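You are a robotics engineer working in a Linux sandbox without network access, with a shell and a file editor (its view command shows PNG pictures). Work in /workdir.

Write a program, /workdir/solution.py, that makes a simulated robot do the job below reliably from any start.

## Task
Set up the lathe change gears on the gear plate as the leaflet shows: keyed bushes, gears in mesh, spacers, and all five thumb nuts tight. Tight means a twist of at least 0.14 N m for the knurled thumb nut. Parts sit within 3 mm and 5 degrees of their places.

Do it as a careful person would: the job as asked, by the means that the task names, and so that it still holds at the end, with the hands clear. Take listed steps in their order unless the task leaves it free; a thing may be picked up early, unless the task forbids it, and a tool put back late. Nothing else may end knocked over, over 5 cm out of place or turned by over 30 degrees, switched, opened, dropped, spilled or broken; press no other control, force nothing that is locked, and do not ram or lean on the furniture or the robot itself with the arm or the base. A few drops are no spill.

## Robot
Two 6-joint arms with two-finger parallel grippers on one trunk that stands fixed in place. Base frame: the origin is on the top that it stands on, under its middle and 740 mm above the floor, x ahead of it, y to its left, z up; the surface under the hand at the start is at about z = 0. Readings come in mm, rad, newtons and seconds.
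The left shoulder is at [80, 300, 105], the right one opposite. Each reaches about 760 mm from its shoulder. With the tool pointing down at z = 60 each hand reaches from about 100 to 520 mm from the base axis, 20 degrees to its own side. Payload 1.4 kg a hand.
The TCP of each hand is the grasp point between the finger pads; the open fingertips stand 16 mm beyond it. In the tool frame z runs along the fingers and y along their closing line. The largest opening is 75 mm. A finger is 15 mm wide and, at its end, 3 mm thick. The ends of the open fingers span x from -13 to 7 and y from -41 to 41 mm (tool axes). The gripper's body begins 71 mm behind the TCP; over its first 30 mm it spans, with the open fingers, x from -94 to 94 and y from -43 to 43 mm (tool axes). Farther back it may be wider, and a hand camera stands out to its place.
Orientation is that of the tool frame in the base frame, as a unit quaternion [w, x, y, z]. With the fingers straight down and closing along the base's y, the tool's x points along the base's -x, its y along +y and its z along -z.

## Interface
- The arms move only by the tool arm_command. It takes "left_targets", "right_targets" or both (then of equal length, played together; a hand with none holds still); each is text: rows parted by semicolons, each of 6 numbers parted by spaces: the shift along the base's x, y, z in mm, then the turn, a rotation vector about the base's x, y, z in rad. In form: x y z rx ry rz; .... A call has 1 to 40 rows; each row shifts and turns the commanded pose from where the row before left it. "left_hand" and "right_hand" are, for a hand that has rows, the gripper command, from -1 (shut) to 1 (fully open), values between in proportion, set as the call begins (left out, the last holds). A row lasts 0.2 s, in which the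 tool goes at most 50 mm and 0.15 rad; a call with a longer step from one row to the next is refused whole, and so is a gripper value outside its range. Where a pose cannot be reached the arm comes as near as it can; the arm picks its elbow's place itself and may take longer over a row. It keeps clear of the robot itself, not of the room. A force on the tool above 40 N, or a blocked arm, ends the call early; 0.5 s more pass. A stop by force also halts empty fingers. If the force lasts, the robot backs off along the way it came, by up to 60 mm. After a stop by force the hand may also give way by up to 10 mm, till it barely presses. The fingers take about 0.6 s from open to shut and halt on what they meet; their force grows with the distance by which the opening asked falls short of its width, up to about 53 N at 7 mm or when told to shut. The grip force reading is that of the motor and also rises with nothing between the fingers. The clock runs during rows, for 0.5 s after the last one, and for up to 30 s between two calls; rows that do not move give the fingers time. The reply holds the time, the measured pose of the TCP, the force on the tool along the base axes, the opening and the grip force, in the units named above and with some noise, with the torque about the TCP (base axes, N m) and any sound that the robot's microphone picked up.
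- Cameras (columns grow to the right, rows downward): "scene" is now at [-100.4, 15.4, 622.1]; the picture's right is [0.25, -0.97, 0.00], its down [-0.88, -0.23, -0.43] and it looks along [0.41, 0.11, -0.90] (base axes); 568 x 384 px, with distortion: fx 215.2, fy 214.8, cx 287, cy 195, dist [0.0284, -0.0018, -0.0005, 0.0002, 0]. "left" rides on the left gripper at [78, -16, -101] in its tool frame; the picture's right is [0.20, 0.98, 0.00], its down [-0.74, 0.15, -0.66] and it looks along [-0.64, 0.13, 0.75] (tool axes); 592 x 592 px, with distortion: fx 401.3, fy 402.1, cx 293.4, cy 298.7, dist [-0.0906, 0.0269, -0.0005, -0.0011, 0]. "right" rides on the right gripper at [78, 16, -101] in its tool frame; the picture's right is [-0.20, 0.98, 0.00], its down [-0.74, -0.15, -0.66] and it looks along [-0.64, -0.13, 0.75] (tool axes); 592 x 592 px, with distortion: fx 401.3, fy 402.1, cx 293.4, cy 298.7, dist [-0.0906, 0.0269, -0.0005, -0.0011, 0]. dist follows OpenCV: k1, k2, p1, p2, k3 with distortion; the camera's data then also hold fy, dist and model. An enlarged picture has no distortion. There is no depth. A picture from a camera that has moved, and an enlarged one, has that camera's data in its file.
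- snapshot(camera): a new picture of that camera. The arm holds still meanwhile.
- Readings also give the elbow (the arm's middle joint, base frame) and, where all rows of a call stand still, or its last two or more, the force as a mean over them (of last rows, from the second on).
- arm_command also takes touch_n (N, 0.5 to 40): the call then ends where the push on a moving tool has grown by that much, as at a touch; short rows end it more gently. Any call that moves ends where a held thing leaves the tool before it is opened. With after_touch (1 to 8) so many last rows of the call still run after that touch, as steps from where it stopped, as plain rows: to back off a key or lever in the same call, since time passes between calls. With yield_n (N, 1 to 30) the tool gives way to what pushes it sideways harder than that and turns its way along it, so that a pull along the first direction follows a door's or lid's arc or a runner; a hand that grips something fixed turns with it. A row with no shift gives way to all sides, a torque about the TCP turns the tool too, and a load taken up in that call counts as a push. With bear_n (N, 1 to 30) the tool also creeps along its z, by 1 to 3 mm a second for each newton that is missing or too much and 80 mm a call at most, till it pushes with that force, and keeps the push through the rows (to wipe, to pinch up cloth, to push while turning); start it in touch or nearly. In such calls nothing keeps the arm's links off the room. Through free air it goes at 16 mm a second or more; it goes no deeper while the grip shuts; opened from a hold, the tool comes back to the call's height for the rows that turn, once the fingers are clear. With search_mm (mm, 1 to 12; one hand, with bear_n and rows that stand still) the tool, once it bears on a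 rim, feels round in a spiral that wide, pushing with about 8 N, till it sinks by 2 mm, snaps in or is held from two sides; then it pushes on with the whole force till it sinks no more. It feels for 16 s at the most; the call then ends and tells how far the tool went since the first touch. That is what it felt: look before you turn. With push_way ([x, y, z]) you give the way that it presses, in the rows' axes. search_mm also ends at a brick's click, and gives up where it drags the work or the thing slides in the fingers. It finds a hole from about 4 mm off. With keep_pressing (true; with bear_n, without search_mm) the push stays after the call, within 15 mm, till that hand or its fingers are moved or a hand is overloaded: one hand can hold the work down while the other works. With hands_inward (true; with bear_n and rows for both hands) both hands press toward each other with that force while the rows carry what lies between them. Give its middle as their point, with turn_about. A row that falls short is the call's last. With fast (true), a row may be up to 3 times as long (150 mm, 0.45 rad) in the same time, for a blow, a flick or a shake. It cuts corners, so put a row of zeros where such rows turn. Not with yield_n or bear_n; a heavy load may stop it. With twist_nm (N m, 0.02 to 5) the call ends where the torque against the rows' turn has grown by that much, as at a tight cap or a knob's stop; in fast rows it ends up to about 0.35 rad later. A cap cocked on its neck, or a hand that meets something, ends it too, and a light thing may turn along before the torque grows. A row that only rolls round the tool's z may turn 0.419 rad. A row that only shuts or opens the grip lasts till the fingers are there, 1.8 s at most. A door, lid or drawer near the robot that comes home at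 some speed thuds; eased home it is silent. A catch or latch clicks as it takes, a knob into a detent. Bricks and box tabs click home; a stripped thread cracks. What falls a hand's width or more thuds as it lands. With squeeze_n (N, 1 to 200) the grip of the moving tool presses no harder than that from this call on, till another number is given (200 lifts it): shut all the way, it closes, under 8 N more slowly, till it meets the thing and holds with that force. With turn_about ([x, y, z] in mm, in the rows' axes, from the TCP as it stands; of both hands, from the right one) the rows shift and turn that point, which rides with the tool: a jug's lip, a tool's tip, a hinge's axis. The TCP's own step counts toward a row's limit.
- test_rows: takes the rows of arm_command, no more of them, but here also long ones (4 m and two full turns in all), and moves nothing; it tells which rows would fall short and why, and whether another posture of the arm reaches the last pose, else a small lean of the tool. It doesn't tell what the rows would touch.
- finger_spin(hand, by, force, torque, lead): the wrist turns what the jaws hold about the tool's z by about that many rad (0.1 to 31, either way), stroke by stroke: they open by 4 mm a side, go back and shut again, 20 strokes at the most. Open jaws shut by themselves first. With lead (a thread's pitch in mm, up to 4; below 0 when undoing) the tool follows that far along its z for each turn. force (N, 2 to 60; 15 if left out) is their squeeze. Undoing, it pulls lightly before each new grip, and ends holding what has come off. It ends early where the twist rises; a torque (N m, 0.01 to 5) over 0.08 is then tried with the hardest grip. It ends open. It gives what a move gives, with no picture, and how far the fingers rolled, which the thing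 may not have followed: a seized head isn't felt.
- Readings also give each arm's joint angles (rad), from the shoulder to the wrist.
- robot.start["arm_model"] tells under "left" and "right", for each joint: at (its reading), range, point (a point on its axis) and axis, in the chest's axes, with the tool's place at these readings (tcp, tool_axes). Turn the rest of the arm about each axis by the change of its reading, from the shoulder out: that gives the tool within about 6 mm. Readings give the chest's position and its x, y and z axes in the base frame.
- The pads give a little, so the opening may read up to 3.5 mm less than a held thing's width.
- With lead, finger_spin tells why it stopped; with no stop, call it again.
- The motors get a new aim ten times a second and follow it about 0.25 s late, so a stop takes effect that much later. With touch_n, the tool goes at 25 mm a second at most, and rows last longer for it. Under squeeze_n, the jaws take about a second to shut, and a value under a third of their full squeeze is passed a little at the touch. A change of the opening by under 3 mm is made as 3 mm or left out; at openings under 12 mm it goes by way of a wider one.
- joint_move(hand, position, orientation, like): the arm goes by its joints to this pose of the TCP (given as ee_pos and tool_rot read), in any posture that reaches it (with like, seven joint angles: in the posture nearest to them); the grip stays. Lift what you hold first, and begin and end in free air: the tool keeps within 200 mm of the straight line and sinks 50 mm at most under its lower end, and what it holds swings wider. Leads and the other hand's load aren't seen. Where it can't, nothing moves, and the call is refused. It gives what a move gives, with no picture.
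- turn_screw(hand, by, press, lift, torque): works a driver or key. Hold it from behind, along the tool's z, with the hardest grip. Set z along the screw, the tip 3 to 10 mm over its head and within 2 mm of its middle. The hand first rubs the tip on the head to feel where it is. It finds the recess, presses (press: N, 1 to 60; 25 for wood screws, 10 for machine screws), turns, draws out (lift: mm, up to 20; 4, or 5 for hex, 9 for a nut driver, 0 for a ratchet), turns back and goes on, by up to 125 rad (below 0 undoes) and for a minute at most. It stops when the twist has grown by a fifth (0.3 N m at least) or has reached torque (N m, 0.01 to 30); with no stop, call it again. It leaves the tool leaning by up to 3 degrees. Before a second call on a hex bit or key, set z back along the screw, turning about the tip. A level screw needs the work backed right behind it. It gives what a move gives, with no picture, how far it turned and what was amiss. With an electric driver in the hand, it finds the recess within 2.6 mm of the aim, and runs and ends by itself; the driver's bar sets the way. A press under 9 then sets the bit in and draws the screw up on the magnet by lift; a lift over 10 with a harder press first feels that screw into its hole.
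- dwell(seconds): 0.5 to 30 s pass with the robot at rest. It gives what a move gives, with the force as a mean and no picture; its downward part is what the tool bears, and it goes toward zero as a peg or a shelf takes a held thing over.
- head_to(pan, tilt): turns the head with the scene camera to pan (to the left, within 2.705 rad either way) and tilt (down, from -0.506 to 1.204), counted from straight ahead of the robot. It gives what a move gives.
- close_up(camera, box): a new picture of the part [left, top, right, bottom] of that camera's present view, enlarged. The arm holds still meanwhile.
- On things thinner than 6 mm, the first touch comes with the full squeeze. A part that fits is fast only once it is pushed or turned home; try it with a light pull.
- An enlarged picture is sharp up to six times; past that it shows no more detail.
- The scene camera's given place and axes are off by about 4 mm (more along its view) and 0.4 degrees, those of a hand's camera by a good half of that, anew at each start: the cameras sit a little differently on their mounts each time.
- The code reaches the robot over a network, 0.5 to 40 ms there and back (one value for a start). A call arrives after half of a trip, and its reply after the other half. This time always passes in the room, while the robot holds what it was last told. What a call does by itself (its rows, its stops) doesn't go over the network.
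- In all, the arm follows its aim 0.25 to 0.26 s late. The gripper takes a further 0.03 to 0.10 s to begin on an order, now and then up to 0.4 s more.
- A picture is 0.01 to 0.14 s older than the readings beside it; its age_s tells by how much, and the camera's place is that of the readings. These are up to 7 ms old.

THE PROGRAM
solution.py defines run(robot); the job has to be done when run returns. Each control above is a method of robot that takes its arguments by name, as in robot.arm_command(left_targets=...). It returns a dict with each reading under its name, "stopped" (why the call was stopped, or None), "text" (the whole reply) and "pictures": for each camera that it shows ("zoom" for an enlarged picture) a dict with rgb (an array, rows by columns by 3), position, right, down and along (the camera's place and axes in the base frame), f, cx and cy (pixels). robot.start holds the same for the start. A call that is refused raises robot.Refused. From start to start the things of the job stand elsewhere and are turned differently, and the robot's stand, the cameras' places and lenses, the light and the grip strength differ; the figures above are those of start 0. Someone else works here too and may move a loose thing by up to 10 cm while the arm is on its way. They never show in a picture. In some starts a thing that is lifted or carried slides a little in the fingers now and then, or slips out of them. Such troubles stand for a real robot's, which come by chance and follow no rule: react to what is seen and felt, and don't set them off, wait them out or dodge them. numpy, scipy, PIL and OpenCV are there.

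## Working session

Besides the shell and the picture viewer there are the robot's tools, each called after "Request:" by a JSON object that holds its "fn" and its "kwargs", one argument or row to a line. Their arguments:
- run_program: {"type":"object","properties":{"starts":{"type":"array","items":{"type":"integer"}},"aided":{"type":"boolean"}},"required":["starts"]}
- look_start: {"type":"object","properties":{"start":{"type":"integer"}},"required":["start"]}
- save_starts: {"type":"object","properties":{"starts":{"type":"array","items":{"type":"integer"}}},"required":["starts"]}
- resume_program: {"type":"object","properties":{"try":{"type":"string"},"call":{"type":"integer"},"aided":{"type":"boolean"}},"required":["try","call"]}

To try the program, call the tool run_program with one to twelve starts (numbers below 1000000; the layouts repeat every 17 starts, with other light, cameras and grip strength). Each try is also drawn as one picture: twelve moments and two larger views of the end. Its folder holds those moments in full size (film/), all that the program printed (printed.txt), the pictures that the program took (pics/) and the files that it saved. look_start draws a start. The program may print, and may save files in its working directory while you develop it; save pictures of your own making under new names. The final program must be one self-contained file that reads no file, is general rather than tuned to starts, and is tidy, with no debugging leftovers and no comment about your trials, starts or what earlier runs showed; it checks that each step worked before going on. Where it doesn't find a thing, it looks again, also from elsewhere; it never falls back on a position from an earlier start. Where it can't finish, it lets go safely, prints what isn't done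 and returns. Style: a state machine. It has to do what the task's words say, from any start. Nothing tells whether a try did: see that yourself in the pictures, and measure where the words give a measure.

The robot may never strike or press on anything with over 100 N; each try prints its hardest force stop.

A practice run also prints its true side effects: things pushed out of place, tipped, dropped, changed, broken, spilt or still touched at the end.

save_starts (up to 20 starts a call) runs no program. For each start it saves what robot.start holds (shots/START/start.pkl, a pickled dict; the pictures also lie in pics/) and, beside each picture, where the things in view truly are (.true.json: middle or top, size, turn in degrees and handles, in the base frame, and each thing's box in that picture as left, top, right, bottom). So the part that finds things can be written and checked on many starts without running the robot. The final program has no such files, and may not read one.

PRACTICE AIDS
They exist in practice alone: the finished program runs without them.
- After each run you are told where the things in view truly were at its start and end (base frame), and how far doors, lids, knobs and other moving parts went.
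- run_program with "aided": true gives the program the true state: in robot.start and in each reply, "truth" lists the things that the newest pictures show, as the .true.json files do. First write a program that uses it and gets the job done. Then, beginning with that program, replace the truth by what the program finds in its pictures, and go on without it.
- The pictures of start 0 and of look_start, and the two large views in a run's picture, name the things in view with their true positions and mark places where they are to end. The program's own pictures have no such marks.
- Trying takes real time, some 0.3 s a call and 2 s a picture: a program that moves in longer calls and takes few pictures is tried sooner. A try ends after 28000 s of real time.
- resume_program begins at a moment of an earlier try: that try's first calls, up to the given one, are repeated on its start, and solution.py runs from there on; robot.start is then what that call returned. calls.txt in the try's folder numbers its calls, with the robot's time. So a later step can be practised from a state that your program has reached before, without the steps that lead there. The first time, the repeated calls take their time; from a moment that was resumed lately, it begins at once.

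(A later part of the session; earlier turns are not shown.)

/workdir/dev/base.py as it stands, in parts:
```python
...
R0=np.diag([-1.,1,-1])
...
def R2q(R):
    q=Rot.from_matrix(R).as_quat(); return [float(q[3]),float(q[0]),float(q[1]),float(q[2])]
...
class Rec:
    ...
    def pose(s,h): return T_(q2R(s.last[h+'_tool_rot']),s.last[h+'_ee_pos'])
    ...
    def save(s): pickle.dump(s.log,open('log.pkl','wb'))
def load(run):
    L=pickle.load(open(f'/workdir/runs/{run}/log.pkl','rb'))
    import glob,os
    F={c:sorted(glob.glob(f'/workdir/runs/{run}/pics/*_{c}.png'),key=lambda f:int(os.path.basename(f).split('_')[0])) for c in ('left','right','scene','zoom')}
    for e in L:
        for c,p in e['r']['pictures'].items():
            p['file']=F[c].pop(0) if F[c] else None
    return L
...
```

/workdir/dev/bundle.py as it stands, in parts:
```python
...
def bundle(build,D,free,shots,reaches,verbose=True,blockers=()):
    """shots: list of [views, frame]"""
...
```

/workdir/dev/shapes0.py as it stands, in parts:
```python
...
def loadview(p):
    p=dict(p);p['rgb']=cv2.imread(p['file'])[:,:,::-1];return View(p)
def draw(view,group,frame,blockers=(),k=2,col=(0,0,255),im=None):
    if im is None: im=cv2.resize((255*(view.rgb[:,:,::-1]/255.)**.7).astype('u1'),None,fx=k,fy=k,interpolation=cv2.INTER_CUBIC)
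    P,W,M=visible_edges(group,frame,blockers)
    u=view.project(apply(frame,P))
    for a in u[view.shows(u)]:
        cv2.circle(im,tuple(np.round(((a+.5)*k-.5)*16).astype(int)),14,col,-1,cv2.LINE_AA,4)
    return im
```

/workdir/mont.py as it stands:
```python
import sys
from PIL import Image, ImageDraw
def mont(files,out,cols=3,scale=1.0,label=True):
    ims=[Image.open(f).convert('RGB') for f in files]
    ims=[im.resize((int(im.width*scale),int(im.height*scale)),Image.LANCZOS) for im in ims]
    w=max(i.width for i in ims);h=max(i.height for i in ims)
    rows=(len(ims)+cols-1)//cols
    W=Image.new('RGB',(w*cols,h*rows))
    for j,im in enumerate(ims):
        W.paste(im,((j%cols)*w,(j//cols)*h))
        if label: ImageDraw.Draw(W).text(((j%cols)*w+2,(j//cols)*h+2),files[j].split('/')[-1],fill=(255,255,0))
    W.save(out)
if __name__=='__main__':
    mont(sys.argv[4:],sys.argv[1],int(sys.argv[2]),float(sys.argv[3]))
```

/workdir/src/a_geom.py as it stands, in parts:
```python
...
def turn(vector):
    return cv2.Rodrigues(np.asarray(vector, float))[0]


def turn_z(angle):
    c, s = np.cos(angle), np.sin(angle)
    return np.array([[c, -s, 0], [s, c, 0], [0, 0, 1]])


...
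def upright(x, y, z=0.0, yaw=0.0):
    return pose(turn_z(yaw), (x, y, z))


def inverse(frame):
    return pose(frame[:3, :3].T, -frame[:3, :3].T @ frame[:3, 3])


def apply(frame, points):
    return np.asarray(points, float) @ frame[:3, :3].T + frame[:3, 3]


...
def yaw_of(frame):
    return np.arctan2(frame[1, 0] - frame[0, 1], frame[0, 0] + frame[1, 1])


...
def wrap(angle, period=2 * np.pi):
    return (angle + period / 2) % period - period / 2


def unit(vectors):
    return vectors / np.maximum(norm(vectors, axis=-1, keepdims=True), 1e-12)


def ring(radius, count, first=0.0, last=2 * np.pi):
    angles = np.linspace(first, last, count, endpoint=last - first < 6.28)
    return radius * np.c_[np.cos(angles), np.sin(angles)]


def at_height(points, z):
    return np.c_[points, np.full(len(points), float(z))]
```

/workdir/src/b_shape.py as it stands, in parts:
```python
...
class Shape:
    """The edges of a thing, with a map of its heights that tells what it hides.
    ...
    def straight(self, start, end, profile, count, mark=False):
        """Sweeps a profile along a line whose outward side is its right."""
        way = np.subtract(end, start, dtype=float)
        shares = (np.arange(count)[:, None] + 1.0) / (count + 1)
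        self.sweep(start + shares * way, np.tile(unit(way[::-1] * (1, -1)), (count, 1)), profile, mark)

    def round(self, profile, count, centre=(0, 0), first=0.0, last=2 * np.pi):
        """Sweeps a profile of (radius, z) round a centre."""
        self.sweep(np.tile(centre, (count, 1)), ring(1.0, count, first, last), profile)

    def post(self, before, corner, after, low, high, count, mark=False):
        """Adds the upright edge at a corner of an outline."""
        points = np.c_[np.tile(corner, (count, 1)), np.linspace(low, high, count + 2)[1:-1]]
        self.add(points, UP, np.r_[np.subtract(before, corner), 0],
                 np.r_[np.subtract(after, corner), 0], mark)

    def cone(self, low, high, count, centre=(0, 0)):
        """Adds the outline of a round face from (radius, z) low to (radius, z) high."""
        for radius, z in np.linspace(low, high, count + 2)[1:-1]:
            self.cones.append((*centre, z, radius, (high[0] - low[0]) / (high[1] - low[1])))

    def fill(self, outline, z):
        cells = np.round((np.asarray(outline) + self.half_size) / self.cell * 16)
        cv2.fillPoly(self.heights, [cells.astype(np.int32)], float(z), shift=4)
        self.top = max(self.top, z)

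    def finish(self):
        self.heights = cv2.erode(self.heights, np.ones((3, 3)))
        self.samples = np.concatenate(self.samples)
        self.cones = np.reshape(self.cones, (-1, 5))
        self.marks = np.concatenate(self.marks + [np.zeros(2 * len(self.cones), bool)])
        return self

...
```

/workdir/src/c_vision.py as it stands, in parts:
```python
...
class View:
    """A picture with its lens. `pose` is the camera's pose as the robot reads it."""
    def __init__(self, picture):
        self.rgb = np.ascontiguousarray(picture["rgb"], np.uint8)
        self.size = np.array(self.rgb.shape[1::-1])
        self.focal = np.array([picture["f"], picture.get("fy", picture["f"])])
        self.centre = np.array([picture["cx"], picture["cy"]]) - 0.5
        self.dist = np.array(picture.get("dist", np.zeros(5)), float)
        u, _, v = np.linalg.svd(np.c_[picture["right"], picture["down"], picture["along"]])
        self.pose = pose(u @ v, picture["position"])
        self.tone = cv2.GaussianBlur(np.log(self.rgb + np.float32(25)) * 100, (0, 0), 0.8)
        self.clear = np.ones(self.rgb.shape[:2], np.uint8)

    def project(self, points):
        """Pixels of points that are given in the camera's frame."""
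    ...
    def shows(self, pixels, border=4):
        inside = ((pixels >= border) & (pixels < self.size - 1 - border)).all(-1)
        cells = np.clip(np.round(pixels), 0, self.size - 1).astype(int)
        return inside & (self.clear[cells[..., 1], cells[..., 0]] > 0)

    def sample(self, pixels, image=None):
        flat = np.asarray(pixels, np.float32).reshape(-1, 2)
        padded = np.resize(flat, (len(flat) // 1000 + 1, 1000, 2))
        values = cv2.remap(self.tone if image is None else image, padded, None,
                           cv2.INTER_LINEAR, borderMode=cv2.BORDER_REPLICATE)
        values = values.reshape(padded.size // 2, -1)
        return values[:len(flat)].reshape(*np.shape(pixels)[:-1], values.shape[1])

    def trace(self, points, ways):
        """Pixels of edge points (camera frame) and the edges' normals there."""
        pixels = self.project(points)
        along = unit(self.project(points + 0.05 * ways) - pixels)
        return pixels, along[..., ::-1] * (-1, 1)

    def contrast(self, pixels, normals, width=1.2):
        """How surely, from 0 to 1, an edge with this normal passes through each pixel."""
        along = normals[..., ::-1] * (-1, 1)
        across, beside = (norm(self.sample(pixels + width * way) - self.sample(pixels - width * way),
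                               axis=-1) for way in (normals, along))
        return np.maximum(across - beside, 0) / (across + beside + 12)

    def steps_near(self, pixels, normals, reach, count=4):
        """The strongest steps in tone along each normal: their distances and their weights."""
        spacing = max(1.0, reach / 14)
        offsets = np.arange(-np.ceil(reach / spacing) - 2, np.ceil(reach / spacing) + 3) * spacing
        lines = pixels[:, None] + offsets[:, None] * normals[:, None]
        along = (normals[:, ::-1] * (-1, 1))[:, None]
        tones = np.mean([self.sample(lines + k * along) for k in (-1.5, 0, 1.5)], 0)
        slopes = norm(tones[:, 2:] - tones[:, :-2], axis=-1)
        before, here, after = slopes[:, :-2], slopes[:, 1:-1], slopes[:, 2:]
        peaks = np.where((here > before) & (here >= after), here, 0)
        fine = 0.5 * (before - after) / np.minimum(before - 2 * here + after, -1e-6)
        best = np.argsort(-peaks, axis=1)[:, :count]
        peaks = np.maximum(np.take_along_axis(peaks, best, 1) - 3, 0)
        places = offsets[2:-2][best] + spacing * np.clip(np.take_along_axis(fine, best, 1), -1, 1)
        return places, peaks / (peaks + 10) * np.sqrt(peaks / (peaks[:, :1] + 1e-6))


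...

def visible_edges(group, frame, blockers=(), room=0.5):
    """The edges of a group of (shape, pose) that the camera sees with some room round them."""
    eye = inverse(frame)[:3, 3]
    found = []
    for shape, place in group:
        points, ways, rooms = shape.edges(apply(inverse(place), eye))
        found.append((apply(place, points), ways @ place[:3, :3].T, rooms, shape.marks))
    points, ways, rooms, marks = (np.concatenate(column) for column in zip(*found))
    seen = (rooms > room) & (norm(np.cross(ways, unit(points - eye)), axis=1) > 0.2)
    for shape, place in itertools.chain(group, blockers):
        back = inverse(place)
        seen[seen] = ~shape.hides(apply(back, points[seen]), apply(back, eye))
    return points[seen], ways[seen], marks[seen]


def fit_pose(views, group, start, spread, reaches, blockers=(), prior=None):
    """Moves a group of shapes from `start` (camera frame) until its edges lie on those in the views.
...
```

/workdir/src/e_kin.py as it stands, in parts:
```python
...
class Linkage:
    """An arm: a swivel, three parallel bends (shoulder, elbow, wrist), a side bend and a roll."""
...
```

View /workdir/tmp/m.png

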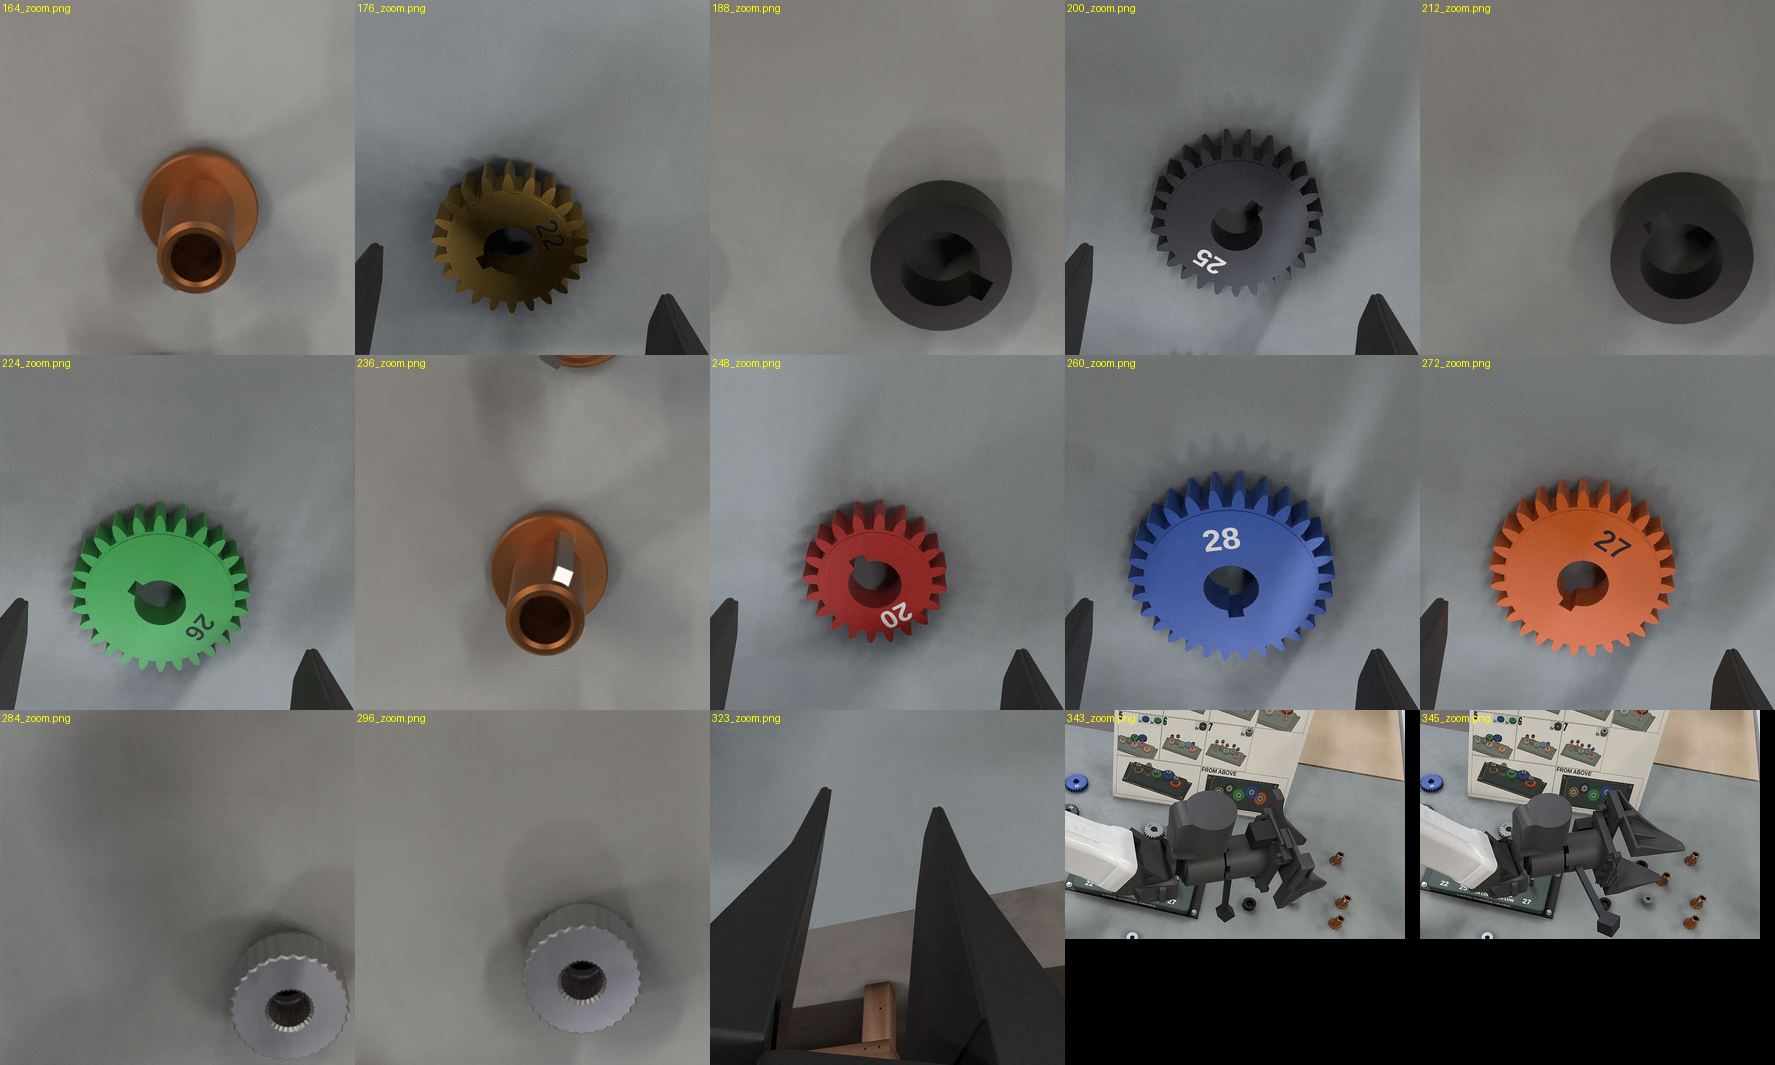

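```bash
cd /workdir; ls -l --time-style=full-iso runs/007_start*/{solution.py,log.pkl} | cut -c30-; python3 - <<'EOF'
s=open('/workdir/src/c_vision.py').read()
s=s.replace('''    def steps_near(''','''    def edge_maps(self, shrink):
        """For eight directions of the normal: how well each pixel of a smaller copy suits it."""
        if shrink not in self.maps:
            small = cv2.resize(self.tone, None, fx=1 / shrink, fy=1 / shrink, interpolation=cv2.INTER_AREA)
            slope = (cv2.Sobel(small, -1, 1, 0) + 1j * cv2.Sobel(small, -1, 0, 1)) / 4
            doubled = (slope ** 2).sum(-1)
            doubled /= abs(doubled) + 8.0 ** 2
            doubled *= cv2.resize(self.clear, small.shape[1::-1], interpolation=cv2.INTER_NEAREST)
            self.maps[shrink] = [(doubled * np.exp(-0.25j * np.pi * k)).real.astype(np.float32)
                                 for k in range(8)]
        return self.maps[shrink]

    def match(self, pixels, normals, shrink, reach):
        """How well the edges suit the picture at each shift of up to `reach` shrunk pixels."""
        maps = self.edge_maps(shrink)
        rows, columns = maps[0].shape
        kinds = np.round(np.arctan2(normals[:, 1], normals[:, 0]) * 8 / np.pi).astype(int) % 8
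        corners = np.round((pixels + 0.5) / shrink - 0.5).astype(int) - reach
        side = 2 * reach + 1
        scores = np.zeros((side, side), np.float32)
        for (x, y), kind in zip(corners, kinds):
            left, top, right, bottom = max(x, 0), max(y, 0), min(x + side, columns), min(y + side, rows)
            if right > left and bottom > top:
                scores[top - y:bottom - y, left - x:right - x] += maps[kind][top:bottom, left:right]
        return scores / max(len(pixels), 1)

    def steps_near(''')
s=s.replace("        self.clear = np.ones(self.rgb.shape[:2], np.uint8)\n","        self.clear = np.ones(self.rgb.shape[:2], np.uint8)\n        self.maps = {}\n")
s+='''

def seek(view, group, frame, reach, grain=0.6, blockers=()):
    """Slides a group's picture by up to `reach` mm to where it suits best: (score, frame)."""
    points, ways, marks = visible_edges(group, frame, blockers, grain)
    seen = apply(frame, points[~marks])
    pixels, normals = view.trace(seen, ways[~marks] @ frame[:3, :3].T)
    near = (abs(pixels - view.size / 2) < view.size).all(1)
    if near.sum() < 10:
        return 0.0, frame
    middle = np.median(seen[near], 0)
    scale = view.focal[0] / middle[2]
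    shrink = max(1, round(grain * scale))
    cells = int(np.ceil(reach * scale / shrink))
    scores = cv2.GaussianBlur(view.match(pixels[near], normals[near], shrink, cells), (0, 0), 0.7)
    shift = (np.array(np.unravel_index(scores.argmax(), scores.shape))[::-1] - cells) * shrink
    swing = np.cross(unit(middle), unit(middle + np.r_[shift / scale, 0]))
    return float(scores.max()), pose(turn(swing)) @ frame


def mark_scores(view, shape, frame, yaws, blockers=()):
    """How well the key or keyway suits the picture with the part turned by each yaw."""
    scores = []
    for yaw in yaws:
        points, ways, marks = visible_edges([(shape, pose(turn_z(yaw)))], frame, blockers, marked=True)
        pixels, normals = view.trace(apply(frame, points), ways @ frame[:3, :3].T)
        ok = view.shows(pixels)
        width = max(1.2, 0.25 * view.focal[0] / frame[2, 3])
        scores.append((view.contrast(pixels[ok], normals[ok], width) - 0.12).sum() / np.sqrt(ok.sum() + 8))
    return np.array(scores)
'''
s=s.replace("def visible_edges(group, frame, blockers=(), room=0.5):","def visible_edges(group, frame, blockers=(), room=0.5, marked=False):")
s=s.replace("axis=1) > 0.2)\n","axis=1) > 0.2)\n    if marked:\n        seen &= marks\n")
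open('/workdir/src/c_vision.py','w').write(s)
EOF
cat > dev/parts0.py <<'EOF'
from shapes0 import *
def keyed_bore(s,g,wall):
    a=np.arcsin(g.kw/g.ri);x=g.ri*np.cos(a)
    s.round([(wall,0),(g.ri,0),(g.ri,g.h),(wall,g.h)],40,first=a+.08,last=2*np.pi-a-.08)
    c=[(x,-g.kw),(g.kd,-g.kw),(g.kd,g.kw),(x,g.kw)]
    for p,q,n in zip(c,c[1:],(4,6,4)): s.straight(p,q,[(0,0),(0,g.h),(3,g.h)],n,True)
    s.fill(ring(g.ri,48),-1);s.fill(c,-1)
DS=dict(ro=13.75,ri=8.2,h=11,kw=2.4,kd=10.6)
def spacer(D,fill=True):
    g=type('o',(),D);s=Shape((15,15),.1 if fill else 10)
    s.round([(g.ri,0),(g.ro,0),(g.ro,g.h),(g.ri,g.h)],60);s.cone((g.ro,0),(g.ro,g.h),5)
    s.fill(ring(g.ro,64),g.h);keyed_bore(s,g,g.ro)
    return s.finish()
DG=dict(ri=8.2,h=11,kw=2.4,kd=10.6,root=-2.5,tip=2,w0=1.5,w1=1.6,w2=1.35,w3=.95,w4=.5,ph=0,z0=0,ht=11)
def gear(D,fill=True):
    g=type('o',(),D);N=g.N;s=Shape((N+3,N+3),.1 if fill else 10)
    fl=np.array([(N+g.root,g.w0),(N-1,g.w1),(N,g.w2),(N+1,g.w3),(N+g.tip,g.w4)])
    tooth=np.vstack([fl*(1,-1),fl[::-1]])
    O=np.vstack([tooth@turn_z((k+g.ph/6.283)*2*np.pi/N)[:2,:2].T for k in range(N)]);n=len(O)
    for i in range(n):
        s.straight(O[i],O[(i+1)%n],[(-2,g.z0),(0,g.z0),(0,g.ht),(-2,g.ht)][(0 if 1<i%10<7 else 1):],1)
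        if i%10 in(4,5): s.post(O[i-1]+(O[i-1]-O[i])*(i%10==4),O[i],O[i+1]+(O[i+1]-O[i])*(i%10==5),0,g.h,2)
    s.fill(O,g.h);keyed_bore(s,g,N-3)
    return s.finish()
DB=dict(rf=12.9,hf=3,cf=.4,ro=8,h=27,co=1,coz=1,ri=5,ci=.8,ciz=.8,kw=2,kd=10.2,kh=24,cb=.3)
def bush(D,fill=True):
    g=type('o',(),D);s=Shape((14,14),.1 if fill else 10)
    s.round([(g.rf-g.cb,0),(g.rf,g.cb),(g.rf,g.hf-g.cf),(g.rf-g.cf,g.hf),(g.ro,g.hf)],60)
    s.round([(g.ro,g.hf),(g.ro,g.h-g.coz),(g.ro-g.co,g.h),(g.ri+g.ci,g.h),(g.ri,g.h-g.ciz),(g.ri,0)],40)
    s.cone((g.ro,g.hf),(g.ro,g.h-1),12)
    c=[(g.ro-.2,-g.kw),(g.kd,-g.kw),(g.kd,g.kw),(g.ro-.2,g.kw)]
    for p,q,n in zip(c,c[1:],(4,6,4)): s.straight(p,q,[(0,g.hf),(0,g.kh),(-2,g.kh)],n,True)
    for i in (1,2): s.post(*c[i-1:i+2],g.hf,g.kh,6,True)
    s.fill(ring(g.rf-.3,64),g.hf);s.fill(c,g.kh);s.fill(ring(g.ro,48),g.h-g.coz);s.fill(ring(g.ro-g.co,48),g.h);s.fill(ring(g.ri+g.ci,48),g.h-g.ciz);s.fill(ring(g.ri,48),-1)
    return s.finish()
DN=dict(ro=11.75,h=15,ri=4.2,rc=5,hc=14.3,rt=11.4,ho=14.5,z0=.3)
def nut(D,fill=True):
    g=type('o',(),D);s=Shape((13,13),.1 if fill else 10)
    s.round([(g.ri,g.z0),(g.ro,g.z0),(g.ro,g.ho),(g.rt,g.h),(g.rc,g.h)],64)
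    s.round([(g.rt,g.h),(g.rc,g.h),(g.ri,g.hc),(g.ri,0)],32);s.cone((g.ro,0),(g.ro,g.h),6)
    s.fill(ring(g.rt,64),g.h);s.fill(ring(g.rc,48),g.hc);s.fill(ring(g.ri,48),-1)
    return s.finish()
def rect(v,F,z,half,n=440):
    y,x=np.mgrid[half:-half:n*1j,-half:half:n*1j];a=v.sample(v.project(apply(F,np.stack([x,y,x*0+z],-1))),v.rgb)[:,:,::-1]/255.
    return (255*np.clip(a/np.percentile(a,99),0,1)**.6).astype('u1')
EOF
cat > dev/b2.py <<'EOF'
from base import load,pickle,time
from parts0 import *
from bundle import bundle
np.set_printoptions(precision=1,suppress=True,linewidth=220)
L=load('006_start0');S={}
for i,e in enumerate(L):
    if 'thing' not in e: continue
    t=e['thing'];v=loadview(L[i+1]['r']['pictures']['zoom']);k=t['name'].split()[-1]
    N=int(t['size'][0]/2-2)
    b,D={'gear':(gear,dict(DG,N=N)),'bush':(bush,DB),'spacer':(spacer,DS),'nut':(nut,DN)}[k]
    s=b(D);G=[(s,np.eye(4))];t0=time.time()
    F0=inverse(v.pose)@upright(*t['centre'][:2],0,t['yaw']*DEG)
    sc,F=max((seek(v,G,pose(F0@pose(turn_z(a)),F0[:3,3]*m),30) for a in (np.arange(6)*2*np.pi/6/N if k=='gear' else [0]) for m in (.96,1,1.04)),key=lambda x:x[0])
    f=fit_pose([v],G,F,[9,9,9,.1,.1,.1 if k=='gear' else 1e-4],[1.5,1,.7])
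    yaws=np.arange(N*2)*np.pi/N if k=='gear' else np.arange(180)*2*DEG
    ms=mark_scores(v,s,f.pose,yaws) if k!='nut' else np.zeros(1)
    F=f.pose@pose(turn_z(yaws[ms.argmax()]))
    W=v.pose@F
    print(k,N,'%.2f %.2f %.2f'%(sc,f.share,ms.max()),ms.argmax()%2,W[:3,3]-[*t['centre'][:2],0],round(wrap(yaw_of(W)-t['yaw']*DEG)/DEG,1),W[:2,2]/DEG,round(time.time()-t0,1))
    S.setdefault((k,N if k=='gear' else 0),[]).append([[v],F,i])
pickle.dump({k:[(s[1],s[2]) for s in v] for k,v in S.items()},open('/workdir/tmp/p6.pkl','wb'))
ims=[rect(S[k][j][0][0],S[k][j][1],z,h) for k,j,z,h in [(('gear',26),1,11,30),(('gear',27),1,11,30),(('gear',20),1,11,30),(('spacer',0),1,11,15),(('bush',0),4,27,15),(('bush',0),4,24,15),(('nut',0),4,15,15),(('nut',0),5,15,15)]]
cv2.imwrite('/workdir/tmp/m.png',np.vstack([np.hstack(ims[:4]),np.hstack(ims[4:])]))
EOF
cd dev; python3 b2.py
```

```text
70 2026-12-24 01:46:51.185814084 +0000 runs/007_start0/log.pkl
29 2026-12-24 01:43:12.501876360 +0000 runs/007_start0/solution.py
11 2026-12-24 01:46:49.685814151 +0000 runs/007_start1/log.pkl
29 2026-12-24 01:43:13.466237213 +0000 runs/007_start1/solution.py
bush 11 0.74 0.81 0.17 0 [3.6 3.4 5.9] -71.4 [-3.6 -1.8] 0.5
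bush 11 0.77 0.84 0.14 0 [3.1 5.7 3.2] -15.2 [-3.2 -2.5] 0.2
bush 11 0.76 0.90 1.61 1 [ 3.3 11.   0.8] -5.5 [-3.7 -4.5] 0.5
gear 22 0.52 0.89 1.99 0 [ 4.3 -5.7 -0.4] 0.6 [0.9 0.8] 0.3
gear 22 0.45 0.89 1.82 0 [ 4.8 -2.6 -0.2] 0.7 [0.8 0.6] 0.3
gear 22 0.48 0.92 1.81 0 [ 2.9 -1.4 -0.3] 0.7 [1.2 0.4] 0.4
spacer 11 0.68 0.90 1.46 1 [-2.9 12.3  7.1] -0.9 [-1.7 -4.2] 0.5
spacer 11 0.70 0.79 2.09 1 [-3.1 12.8  4.6] -0.0 [-1.4 -4.3] 0.4
spacer 11 0.56 0.91 0.04 1 [-3.9 14.1  4.2] 179.0 [-1.5 -3.9] 0.4
gear 25 0.52 0.87 1.60 0 [-1.8 -3.3 -4. ] 1.2 [1.6 0.5] 0.4
gear 25 0.43 0.90 1.81 0 [ 1.1 -2.5 -3.7] 1.3 [1.2 0.5] 0.4
gear 25 0.39 0.84 1.23 0 [ 1.7  0.4 -3.8] 1.3 [1.1 0.4] 0.4
spacer 11 0.59 0.91 1.53 1 [-5.4 14.2  7.6] -0.4 [-1.4 -4.3] 0.4
spacer 11 0.69 0.79 1.10 1 [-6.7 14.7  4.9] 0.5 [-1.  -4.2] 0.4
spacer 11 0.47 0.88 0.68 1 [-7.2 16.7  4.5] -0.9 [-0.9 -4.2] 0.4
gear 26 0.55 0.88 1.89 0 [ 0.3 -4.6 -3.6] 0.8 [1.6 0.6] 0.5
gear 26 0.46 0.90 2.01 0 [ 2.8 -3.2 -3. ] 0.9 [1.3 0.6] 0.3
gear 26 0.49 0.92 2.13 0 [ 2.4 -0.8 -3.2] 0.9 [1.3 0.5] 0.4
bush 11 0.76 0.83 1.26 1 [5.4 0.8 3.4] -1.4 [-4.7  0.1] 0.5
bush 11 0.76 0.84 1.58 0 [3.7 4.4 3.1] 0.7 [-3.6 -2.2] 0.3
bush 11 0.81 0.90 1.17 0 [5.2 8.8 0.9] 0.2 [-4.3 -4.2] 0.5
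gear 20 0.53 0.90 1.85 0 [ 2.  -4.7 -1.1] 0.9 [1.  0.7] 0.4
gear 20 0.53 0.90 1.65 0 [ 3.5 -2.4 -0.7] 1.0 [0.9 0.4] 0.4
gear 20 0.54 0.89 1.96 0 [ 2.   0.1 -1. ] 0.9 [1.  0.1] 0.3
gear 28 0.57 0.86 1.82 0 [-1.2 -2.6 -4.9] 1.4 [1.4 0.4] 0.4
gear 28 0.55 0.86 1.76 0 [ 2.7 -2.1 -0. ] 1.4 [-0.   0.4] 0.4
gear 28 0.49 0.86 1.76 0 [ 2.1  0.3 -3.5] 1.4 [0.9 0.6] 0.5
gear 27 0.57 0.87 1.76 0 [-0.6 -4.6 -2.8] 1.1 [1.3 0.5] 0.4
gear 27 0.59 0.89 1.97 0 [ 1.2 -3.3 -1.5] 1.2 [1.  0.5] 0.4
gear 27 0.48 0.86 1.52 0 [ 1.4 -0.3 -1.8] 1.1 [0.9 0.5] 0.5
nut 10 0.49 0.78 0.00 0 [-10.7  18.6   3.1] 2.9 [-3.  -4.9] 0.1
nut 10 0.61 0.72 0.00 0 [-15.6  22.5   1. ] 3.6 [ 2.1 -9.7] 0.0
nut 10 0.23 0.78 0.00 0 [-18.4  18.5  11.7] 0.9 [  8.5 -12.6] 0.0
nut 10 0.57 0.72 0.00 0 [2.6 6.3 0.9] 0.9 [-5.7  0.4] 0.1
nut 10 0.62 0.78 0.00 0 [ 3.1 11.2 -2. ] 1.4 [-7.  -3.2] 0.1
nut 10 0.51 0.73 0.00 0 [-0.6 17.7 -2.1] 0.7 [-2.6 -8.9] 0.1
```

View /workdir/tmp/m.png

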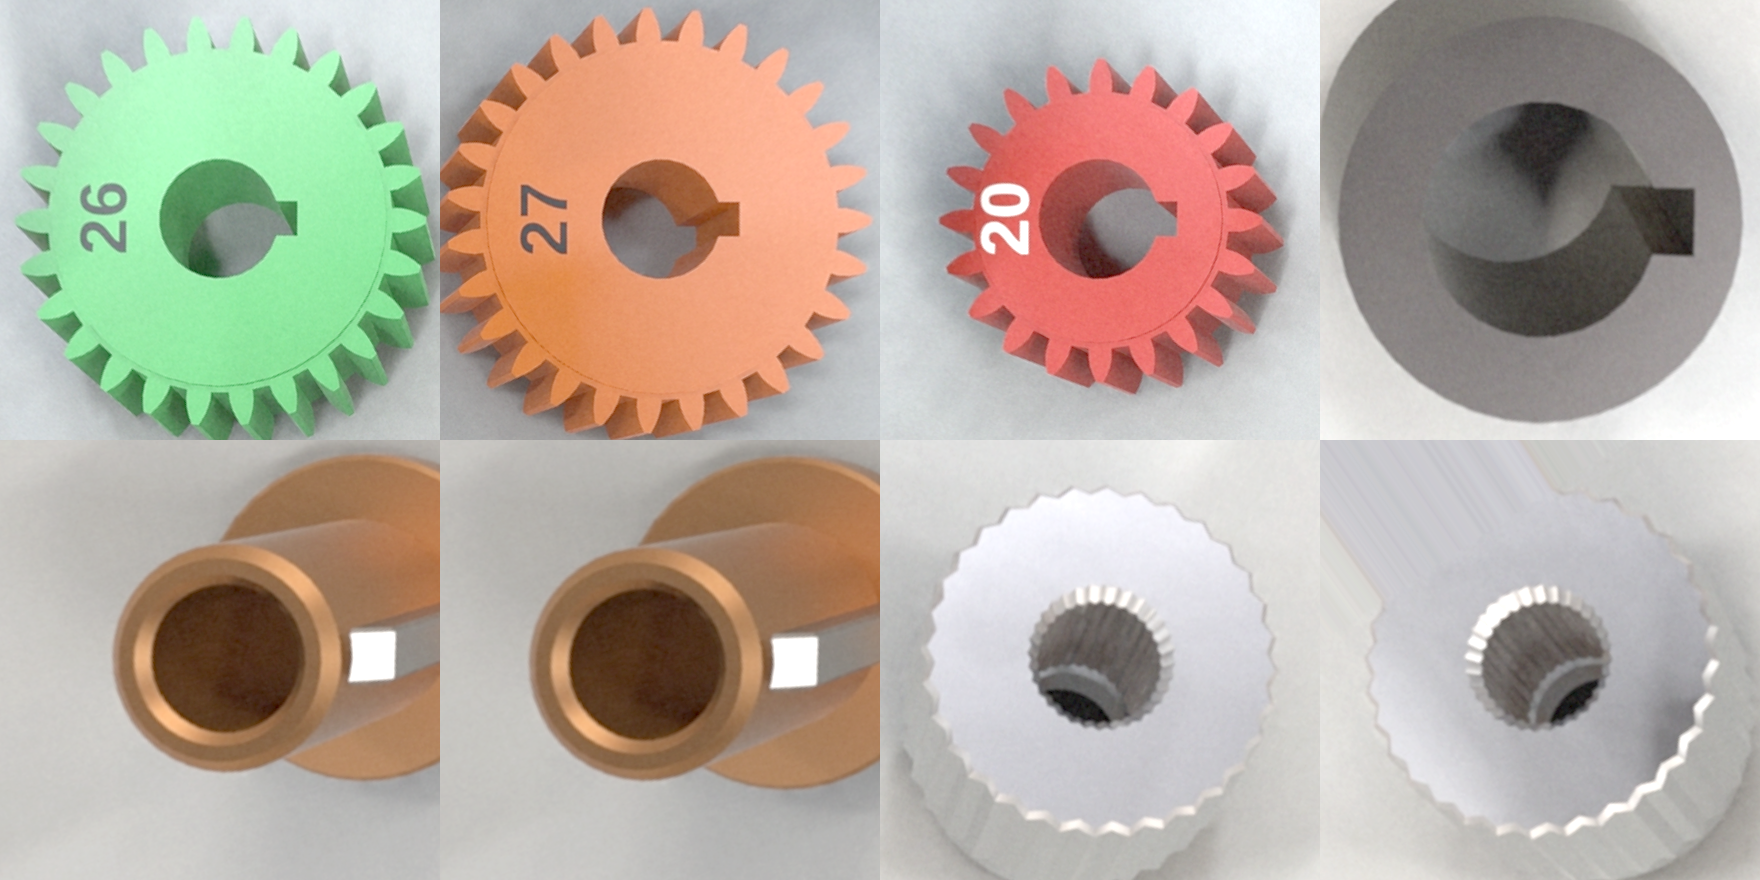

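```bash
cd /workdir/dev; cat >> parts0.py <<'EOF'
DN2=dict(ro=12,dr=.55,h=15,ri=4.2,rc=4.8,hc=14.3,ct=.4,ho=14.6,z0=.4,N=32)
def nut2(D,fill=True):
    g=type('o',(),D);s=Shape((13,13),.1 if fill else 10)
    O=ring(1,2*g.N)*np.tile([g.ro,g.ro-g.dr],g.N)[:,None]
    for p,q in zip(O,np.roll(O,-1,0)): s.straight(p,q,[(-3,g.z0),(0,g.z0),(0,g.ho),(-g.ct,g.h),(-6,g.h)],1)
    s.round([(11,g.h),(g.rc,g.h),(g.ri,g.hc),(g.ri,0)],32);s.cone((g.ro-.03,0),(g.ro-.03,g.h),6)
    s.fill(O,g.ho);s.fill(O*.97,g.h);s.fill(ring(g.rc,48),g.hc);s.fill(ring(g.ri,48),-1)
    return s.finish()
EOF
cat > b3.py <<'EOF'
from base import load,pickle,time,json
from parts0 import *
from bundle import bundle
np.set_printoptions(precision=1,suppress=True,linewidth=220)
L=load('006_start0');S=pickle.load(open('/workdir/tmp/p6.pkl','rb'))
def shots(k): return [[[loadview(L[i+1]['r']['pictures']['zoom'])],F,i] for F,i in S[k]]
def extra(n,b,D,x,y,yaw):
    f=f'/workdir/runs/004_start0/pics/{n:03d}_zoom';v=loadview(dict(json.load(open(f+'.json')),file=f+'.png'));G=[(b(D),np.eye(4))]
    F=inverse(v.pose)@upright(x,y+10,3,yaw*DEG);F[:3,:3]=v.pose[:3,:3].T@turn([.04,-.06,0])@turn_z(yaw*DEG)
    F=seek(v,G,F,30)[1];return [[v],fit_pose([v],G,F,[9,9,9,.1,.1,.1],[1.5,1,1,.7]).pose,0]
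for N in (26,27,20,25):
    sh=shots(('gear',N));bundle(gear,dict(DG,N=N),[k for k in DG if k not in('tip','z0')],sh,[.7]*5+[.4]*6)
sh=shots(('spacer',0));sh=sh[:2]+sh[3:]+[extra(3,spacer,DS,412,-157,19)]
bundle(spacer,DS,[k for k in DS if k!='ro'],sh,[.7]*5+[.4]*5+[.25]*4)
sh=shots(('bush',0))[2:]+[extra(1,bush,DB,347,-283,150),extra(2,bush,DB,387,-207,-148),extra(4,bush,DB,460,-267,157)]
D=bundle(bush,dict(DB,kh=24.5),[k for k in DB if k not in('rf','cb')],sh,[.8]*8+[.4]*8+[.25]*8)
ims=[draw(s[0][0],[(bush(D),np.eye(4))],s[1],k=1.5)[150:750,200:790] for s in sh[-2:]]
sh=shots(('nut',0))
v,F=sh[4][0][0],sh[4][1];a=v.sample(v.project(apply(F,at_height(ring(11.5,512),15)))).mean(1);N=20+abs(np.fft.rfft(a))[20:60].argmax();print('ribs',N)
DN2['N']=N;G=[(nut2(DN2),np.eye(4))];sh=[sh[k] for k in (0,3,4)]
for s in sh:
    v=s[0][0];F=s[1];F[:3,:3]=v.pose[:3,:3].T@turn([.06,-.04,0])
    s[1]=max((fit_pose([v],G,seek(v,G,F@pose(turn_z(a)),3,.2)[1],[9,9,9,.03,.03,.1],[.7,.4,.3]) for a in np.arange(6)*2*np.pi/6/N),key=lambda f:f.share).pose
D=bundle(nut2,DN2,[k for k in DN2 if k not in('ro','z0','N')],sh,[.4]*8+[.25]*8)
ims.append(draw(sh[2][0][0],[(nut2(D),np.eye(4))],sh[2][1],k=2.5)[780:1380,650:1240])
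cv2.imwrite('/workdir/tmp/m.png',np.hstack(ims))
EOF
python3 b3.py
```

```text
med res 0.025 ri=8.08(0.02) h=10.66(0.06) kw=2.31(0.03) kd=10.66(0.04) root=-2.52(0.03) w0=1.64(0.07) w1=1.60(0.07) w2=1.33(0.05) w3=1.00(0.05) w4=0.46(0.02) ph=-0.05(0.10) ht=10.03(0.06)
med res 0.027 ri=8.07(0.02) h=10.57(0.06) kw=2.33(0.03) kd=10.65(0.04) root=-2.53(0.03) w0=1.63(0.07) w1=1.64(0.07) w2=1.28(0.05) w3=1.05(0.04) w4=0.45(0.02) ph=-0.04(0.10) ht=9.91(0.06)
med res 0.036 ri=8.06(0.02) h=10.57(0.07) kw=2.32(0.03) kd=10.63(0.04) root=-2.49(0.04) w0=1.26(0.13) w1=1.81(0.12) w2=0.98(0.09) w3=1.32(0.09) w4=0.17(0.08) ph=0.00(0.07) ht=9.97(0.07)
med res 0.032 ri=8.09(0.02) h=10.59(0.06) kw=2.35(0.03) kd=10.60(0.04) root=-2.53(0.03) w0=1.57(0.08) w1=1.64(0.07) w2=1.26(0.05) w3=1.03(0.05) w4=0.43(0.02) ph=0.01(0.10) ht=9.98(0.06)
med res 0.019 ri=7.97(0.01) h=10.84(0.05) kw=2.29(0.02) kd=10.46(0.02)
med res 0.016 hf=1.04(0.08) cf=0.33(0.02) ro=7.85(0.01) h=24.21(0.11) co=0.89(0.01) coz=1.04(0.03) ri=5.12(0.01) ci=0.70(0.01) ciz=0.95(0.03) kw=1.88(0.01) kd=10.07(0.03) kh=19.68(0.14)
ribs 32
med res 0.026 dr=0.74(0.07) h=13.20(0.13) ri=4.16(0.02) rc=4.88(0.02) hc=12.32(0.13) ct=0.25(0.02) ho=12.39(0.14)
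```

View /workdir/tmp/m.png

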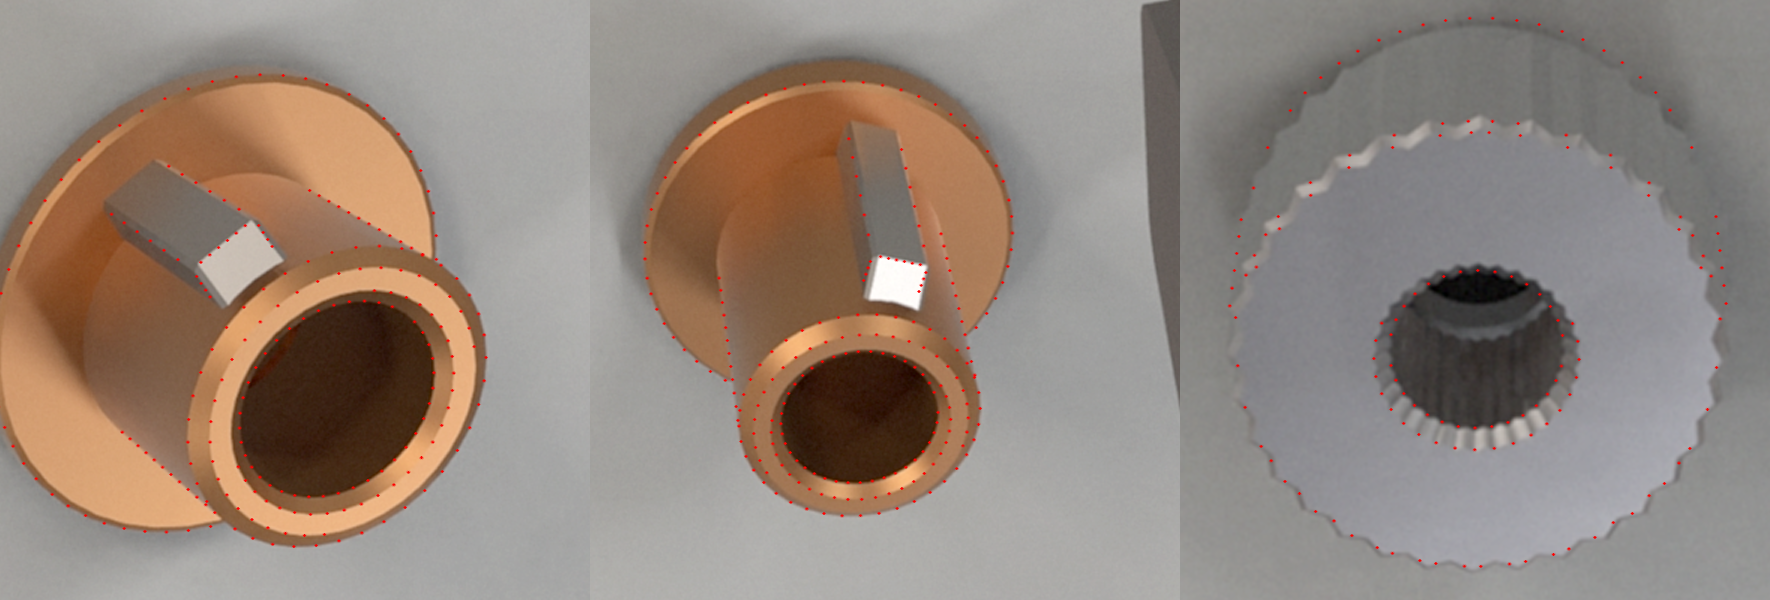

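```bash
cd /workdir; cat > solution.py <<'EOF'
import sys; sys.path[:0]=['/workdir/dev','/workdir/src']
from base import *
from e_kin import *
from c_vision import View
def run(robot):
    r=Rec(robot)
    K={h:Linkage(robot.start['arm_model'][h],robot.start['chest position']) for h in ('left','right')}
    def jm(h,T): return r('joint_move',hand=h,position=list(T[:3,3]),orientation=R2q(T[:3,:3]))
    def down(h,p,roll=0,tilt=0):
        az=np.arctan2(*(np.array(p[:2])-K[h].base)[::-1])
        return pose(turn_z(az)@turn([0,-tilt,0])@turn_z(roll)@R0,p)
    jm('left',pose(turn_z(0)@R0,[280,110,110]))
    jm('right',pose(turn_z(np.pi/2)@turn([0,-.65,0])@R0,[270,-50,90]))
    for yaw in (0,-np.pi/4,-np.pi/2,np.pi/4):
        jm('left',pose(turn_z(yaw)@R0,[280,110,110]))
        v=View(r('snapshot',camera='right')['pictures']['right'])
        u=v.project(apply(inverse(v.pose),apply(r.pose('left'),[0,0,-15])))
        r('close_up',camera='right',box=[int(u[0]-85),int(max(u[1]-85,0)),int(u[0]+85),int(max(u[1]-85,0)+170)])
    r.save()
EOF
```

```text
(no output)
```

Request:
{"fn": "run_program", "kwargs": {
  "starts": [0],
  "aided": true
}}

```text
start 0: the program ran to its end; ended at 7 s after 14 calls; force stops 0; side effects: none; picture: runs/008_start0/film.png
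truly, at the start (base frame, mm): keyed bush middle [294.0, -270.0, 14.0], turned -38.0 degrees; change gear middle [128.0, 513.0, 6.0], turned 17.0 degrees; gear spacer middle [378.0, -91.0, 6.0], turned 87.0 degrees; keyed bush middle [387.0, -207.0, 14.0], turned -148.0 degrees; change gear middle [441.0, 376.0, 6.0], turned 164.0 degrees; gear spacer middle [294.0, -90.0, 6.0], turned -117.0 degrees; keyed bush middle [444.0, 37.0, 14.0], turned -105.0 degrees; change gear middle [439.0, 157.0, 6.0], turned -119.0 degrees; change gear middle [256.0, 390.0, 6.0], turned -91.0 degrees; keyed bush middle [347.0, -283.0, 14.0], turned 150.0 degrees; change gear middle [321.0, 595.0, 6.0], turned -90.0 degrees; change gear middle [543.0, 391.0, 6.0], turned 28.0 degrees; keyed bush middle [460.0, -267.0, 14.0], turned 157.0 degrees; change gear middle [443.0, 542.0, 6.0], turned -8.0 degrees; gear spacer middle [412.0, -157.0, 6.0], turned 19.0 degrees; knurled thumb nut middle [139.0, -70.0, 8.0], turned -176.0 degrees
truly, at the end (base frame, mm): keyed bush middle [294.0, -270.0, 14.0], turned -38.0 degrees; change gear middle [128.0, 513.0, 6.0], turned 17.0 degrees; gear spacer middle [378.0, -91.0, 6.0], turned 87.0 degrees; keyed bush middle [387.0, -207.0, 14.0], turned -148.0 degrees; change gear middle [441.0, 376.0, 6.0], turned 164.0 degrees; gear spacer middle [294.0, -90.0, 6.0], turned -117.0 degrees; keyed bush middle [444.0, 37.0, 14.0], turned -105.0 degrees; change gear middle [439.0, 157.0, 6.0], turned -119.0 degrees; change gear middle [256.0, 390.0, 6.0], turned -91.0 degrees; keyed bush middle [347.0, -283.0, 14.0], turned 150.0 degrees; change gear middle [321.0, 595.0, 6.0], turned -90.0 degrees; change gear middle [543.0, 391.0, 6.0],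 turned 28.0 degrees; keyed bush middle [460.0, -267.0, 14.0], turned 157.0 degrees; change gear middle [443.0, 542.0, 6.0], turned -8.0 degrees; gear spacer middle [412.0, -157.0, 6.0], turned 19.0 degrees; knurled thumb nut middle [139.0, -70.0, 8.0], turned -176.0 degrees
```

```bash
cd /workdir; cat runs/008*/log.txt; python3 mont.py tmp/m.png 4 .75 $(ls runs/008_start0/pics/*right.png | tail -n +2) runs/008_start0/pics/*zoom.png
```

```text
(no output)
```

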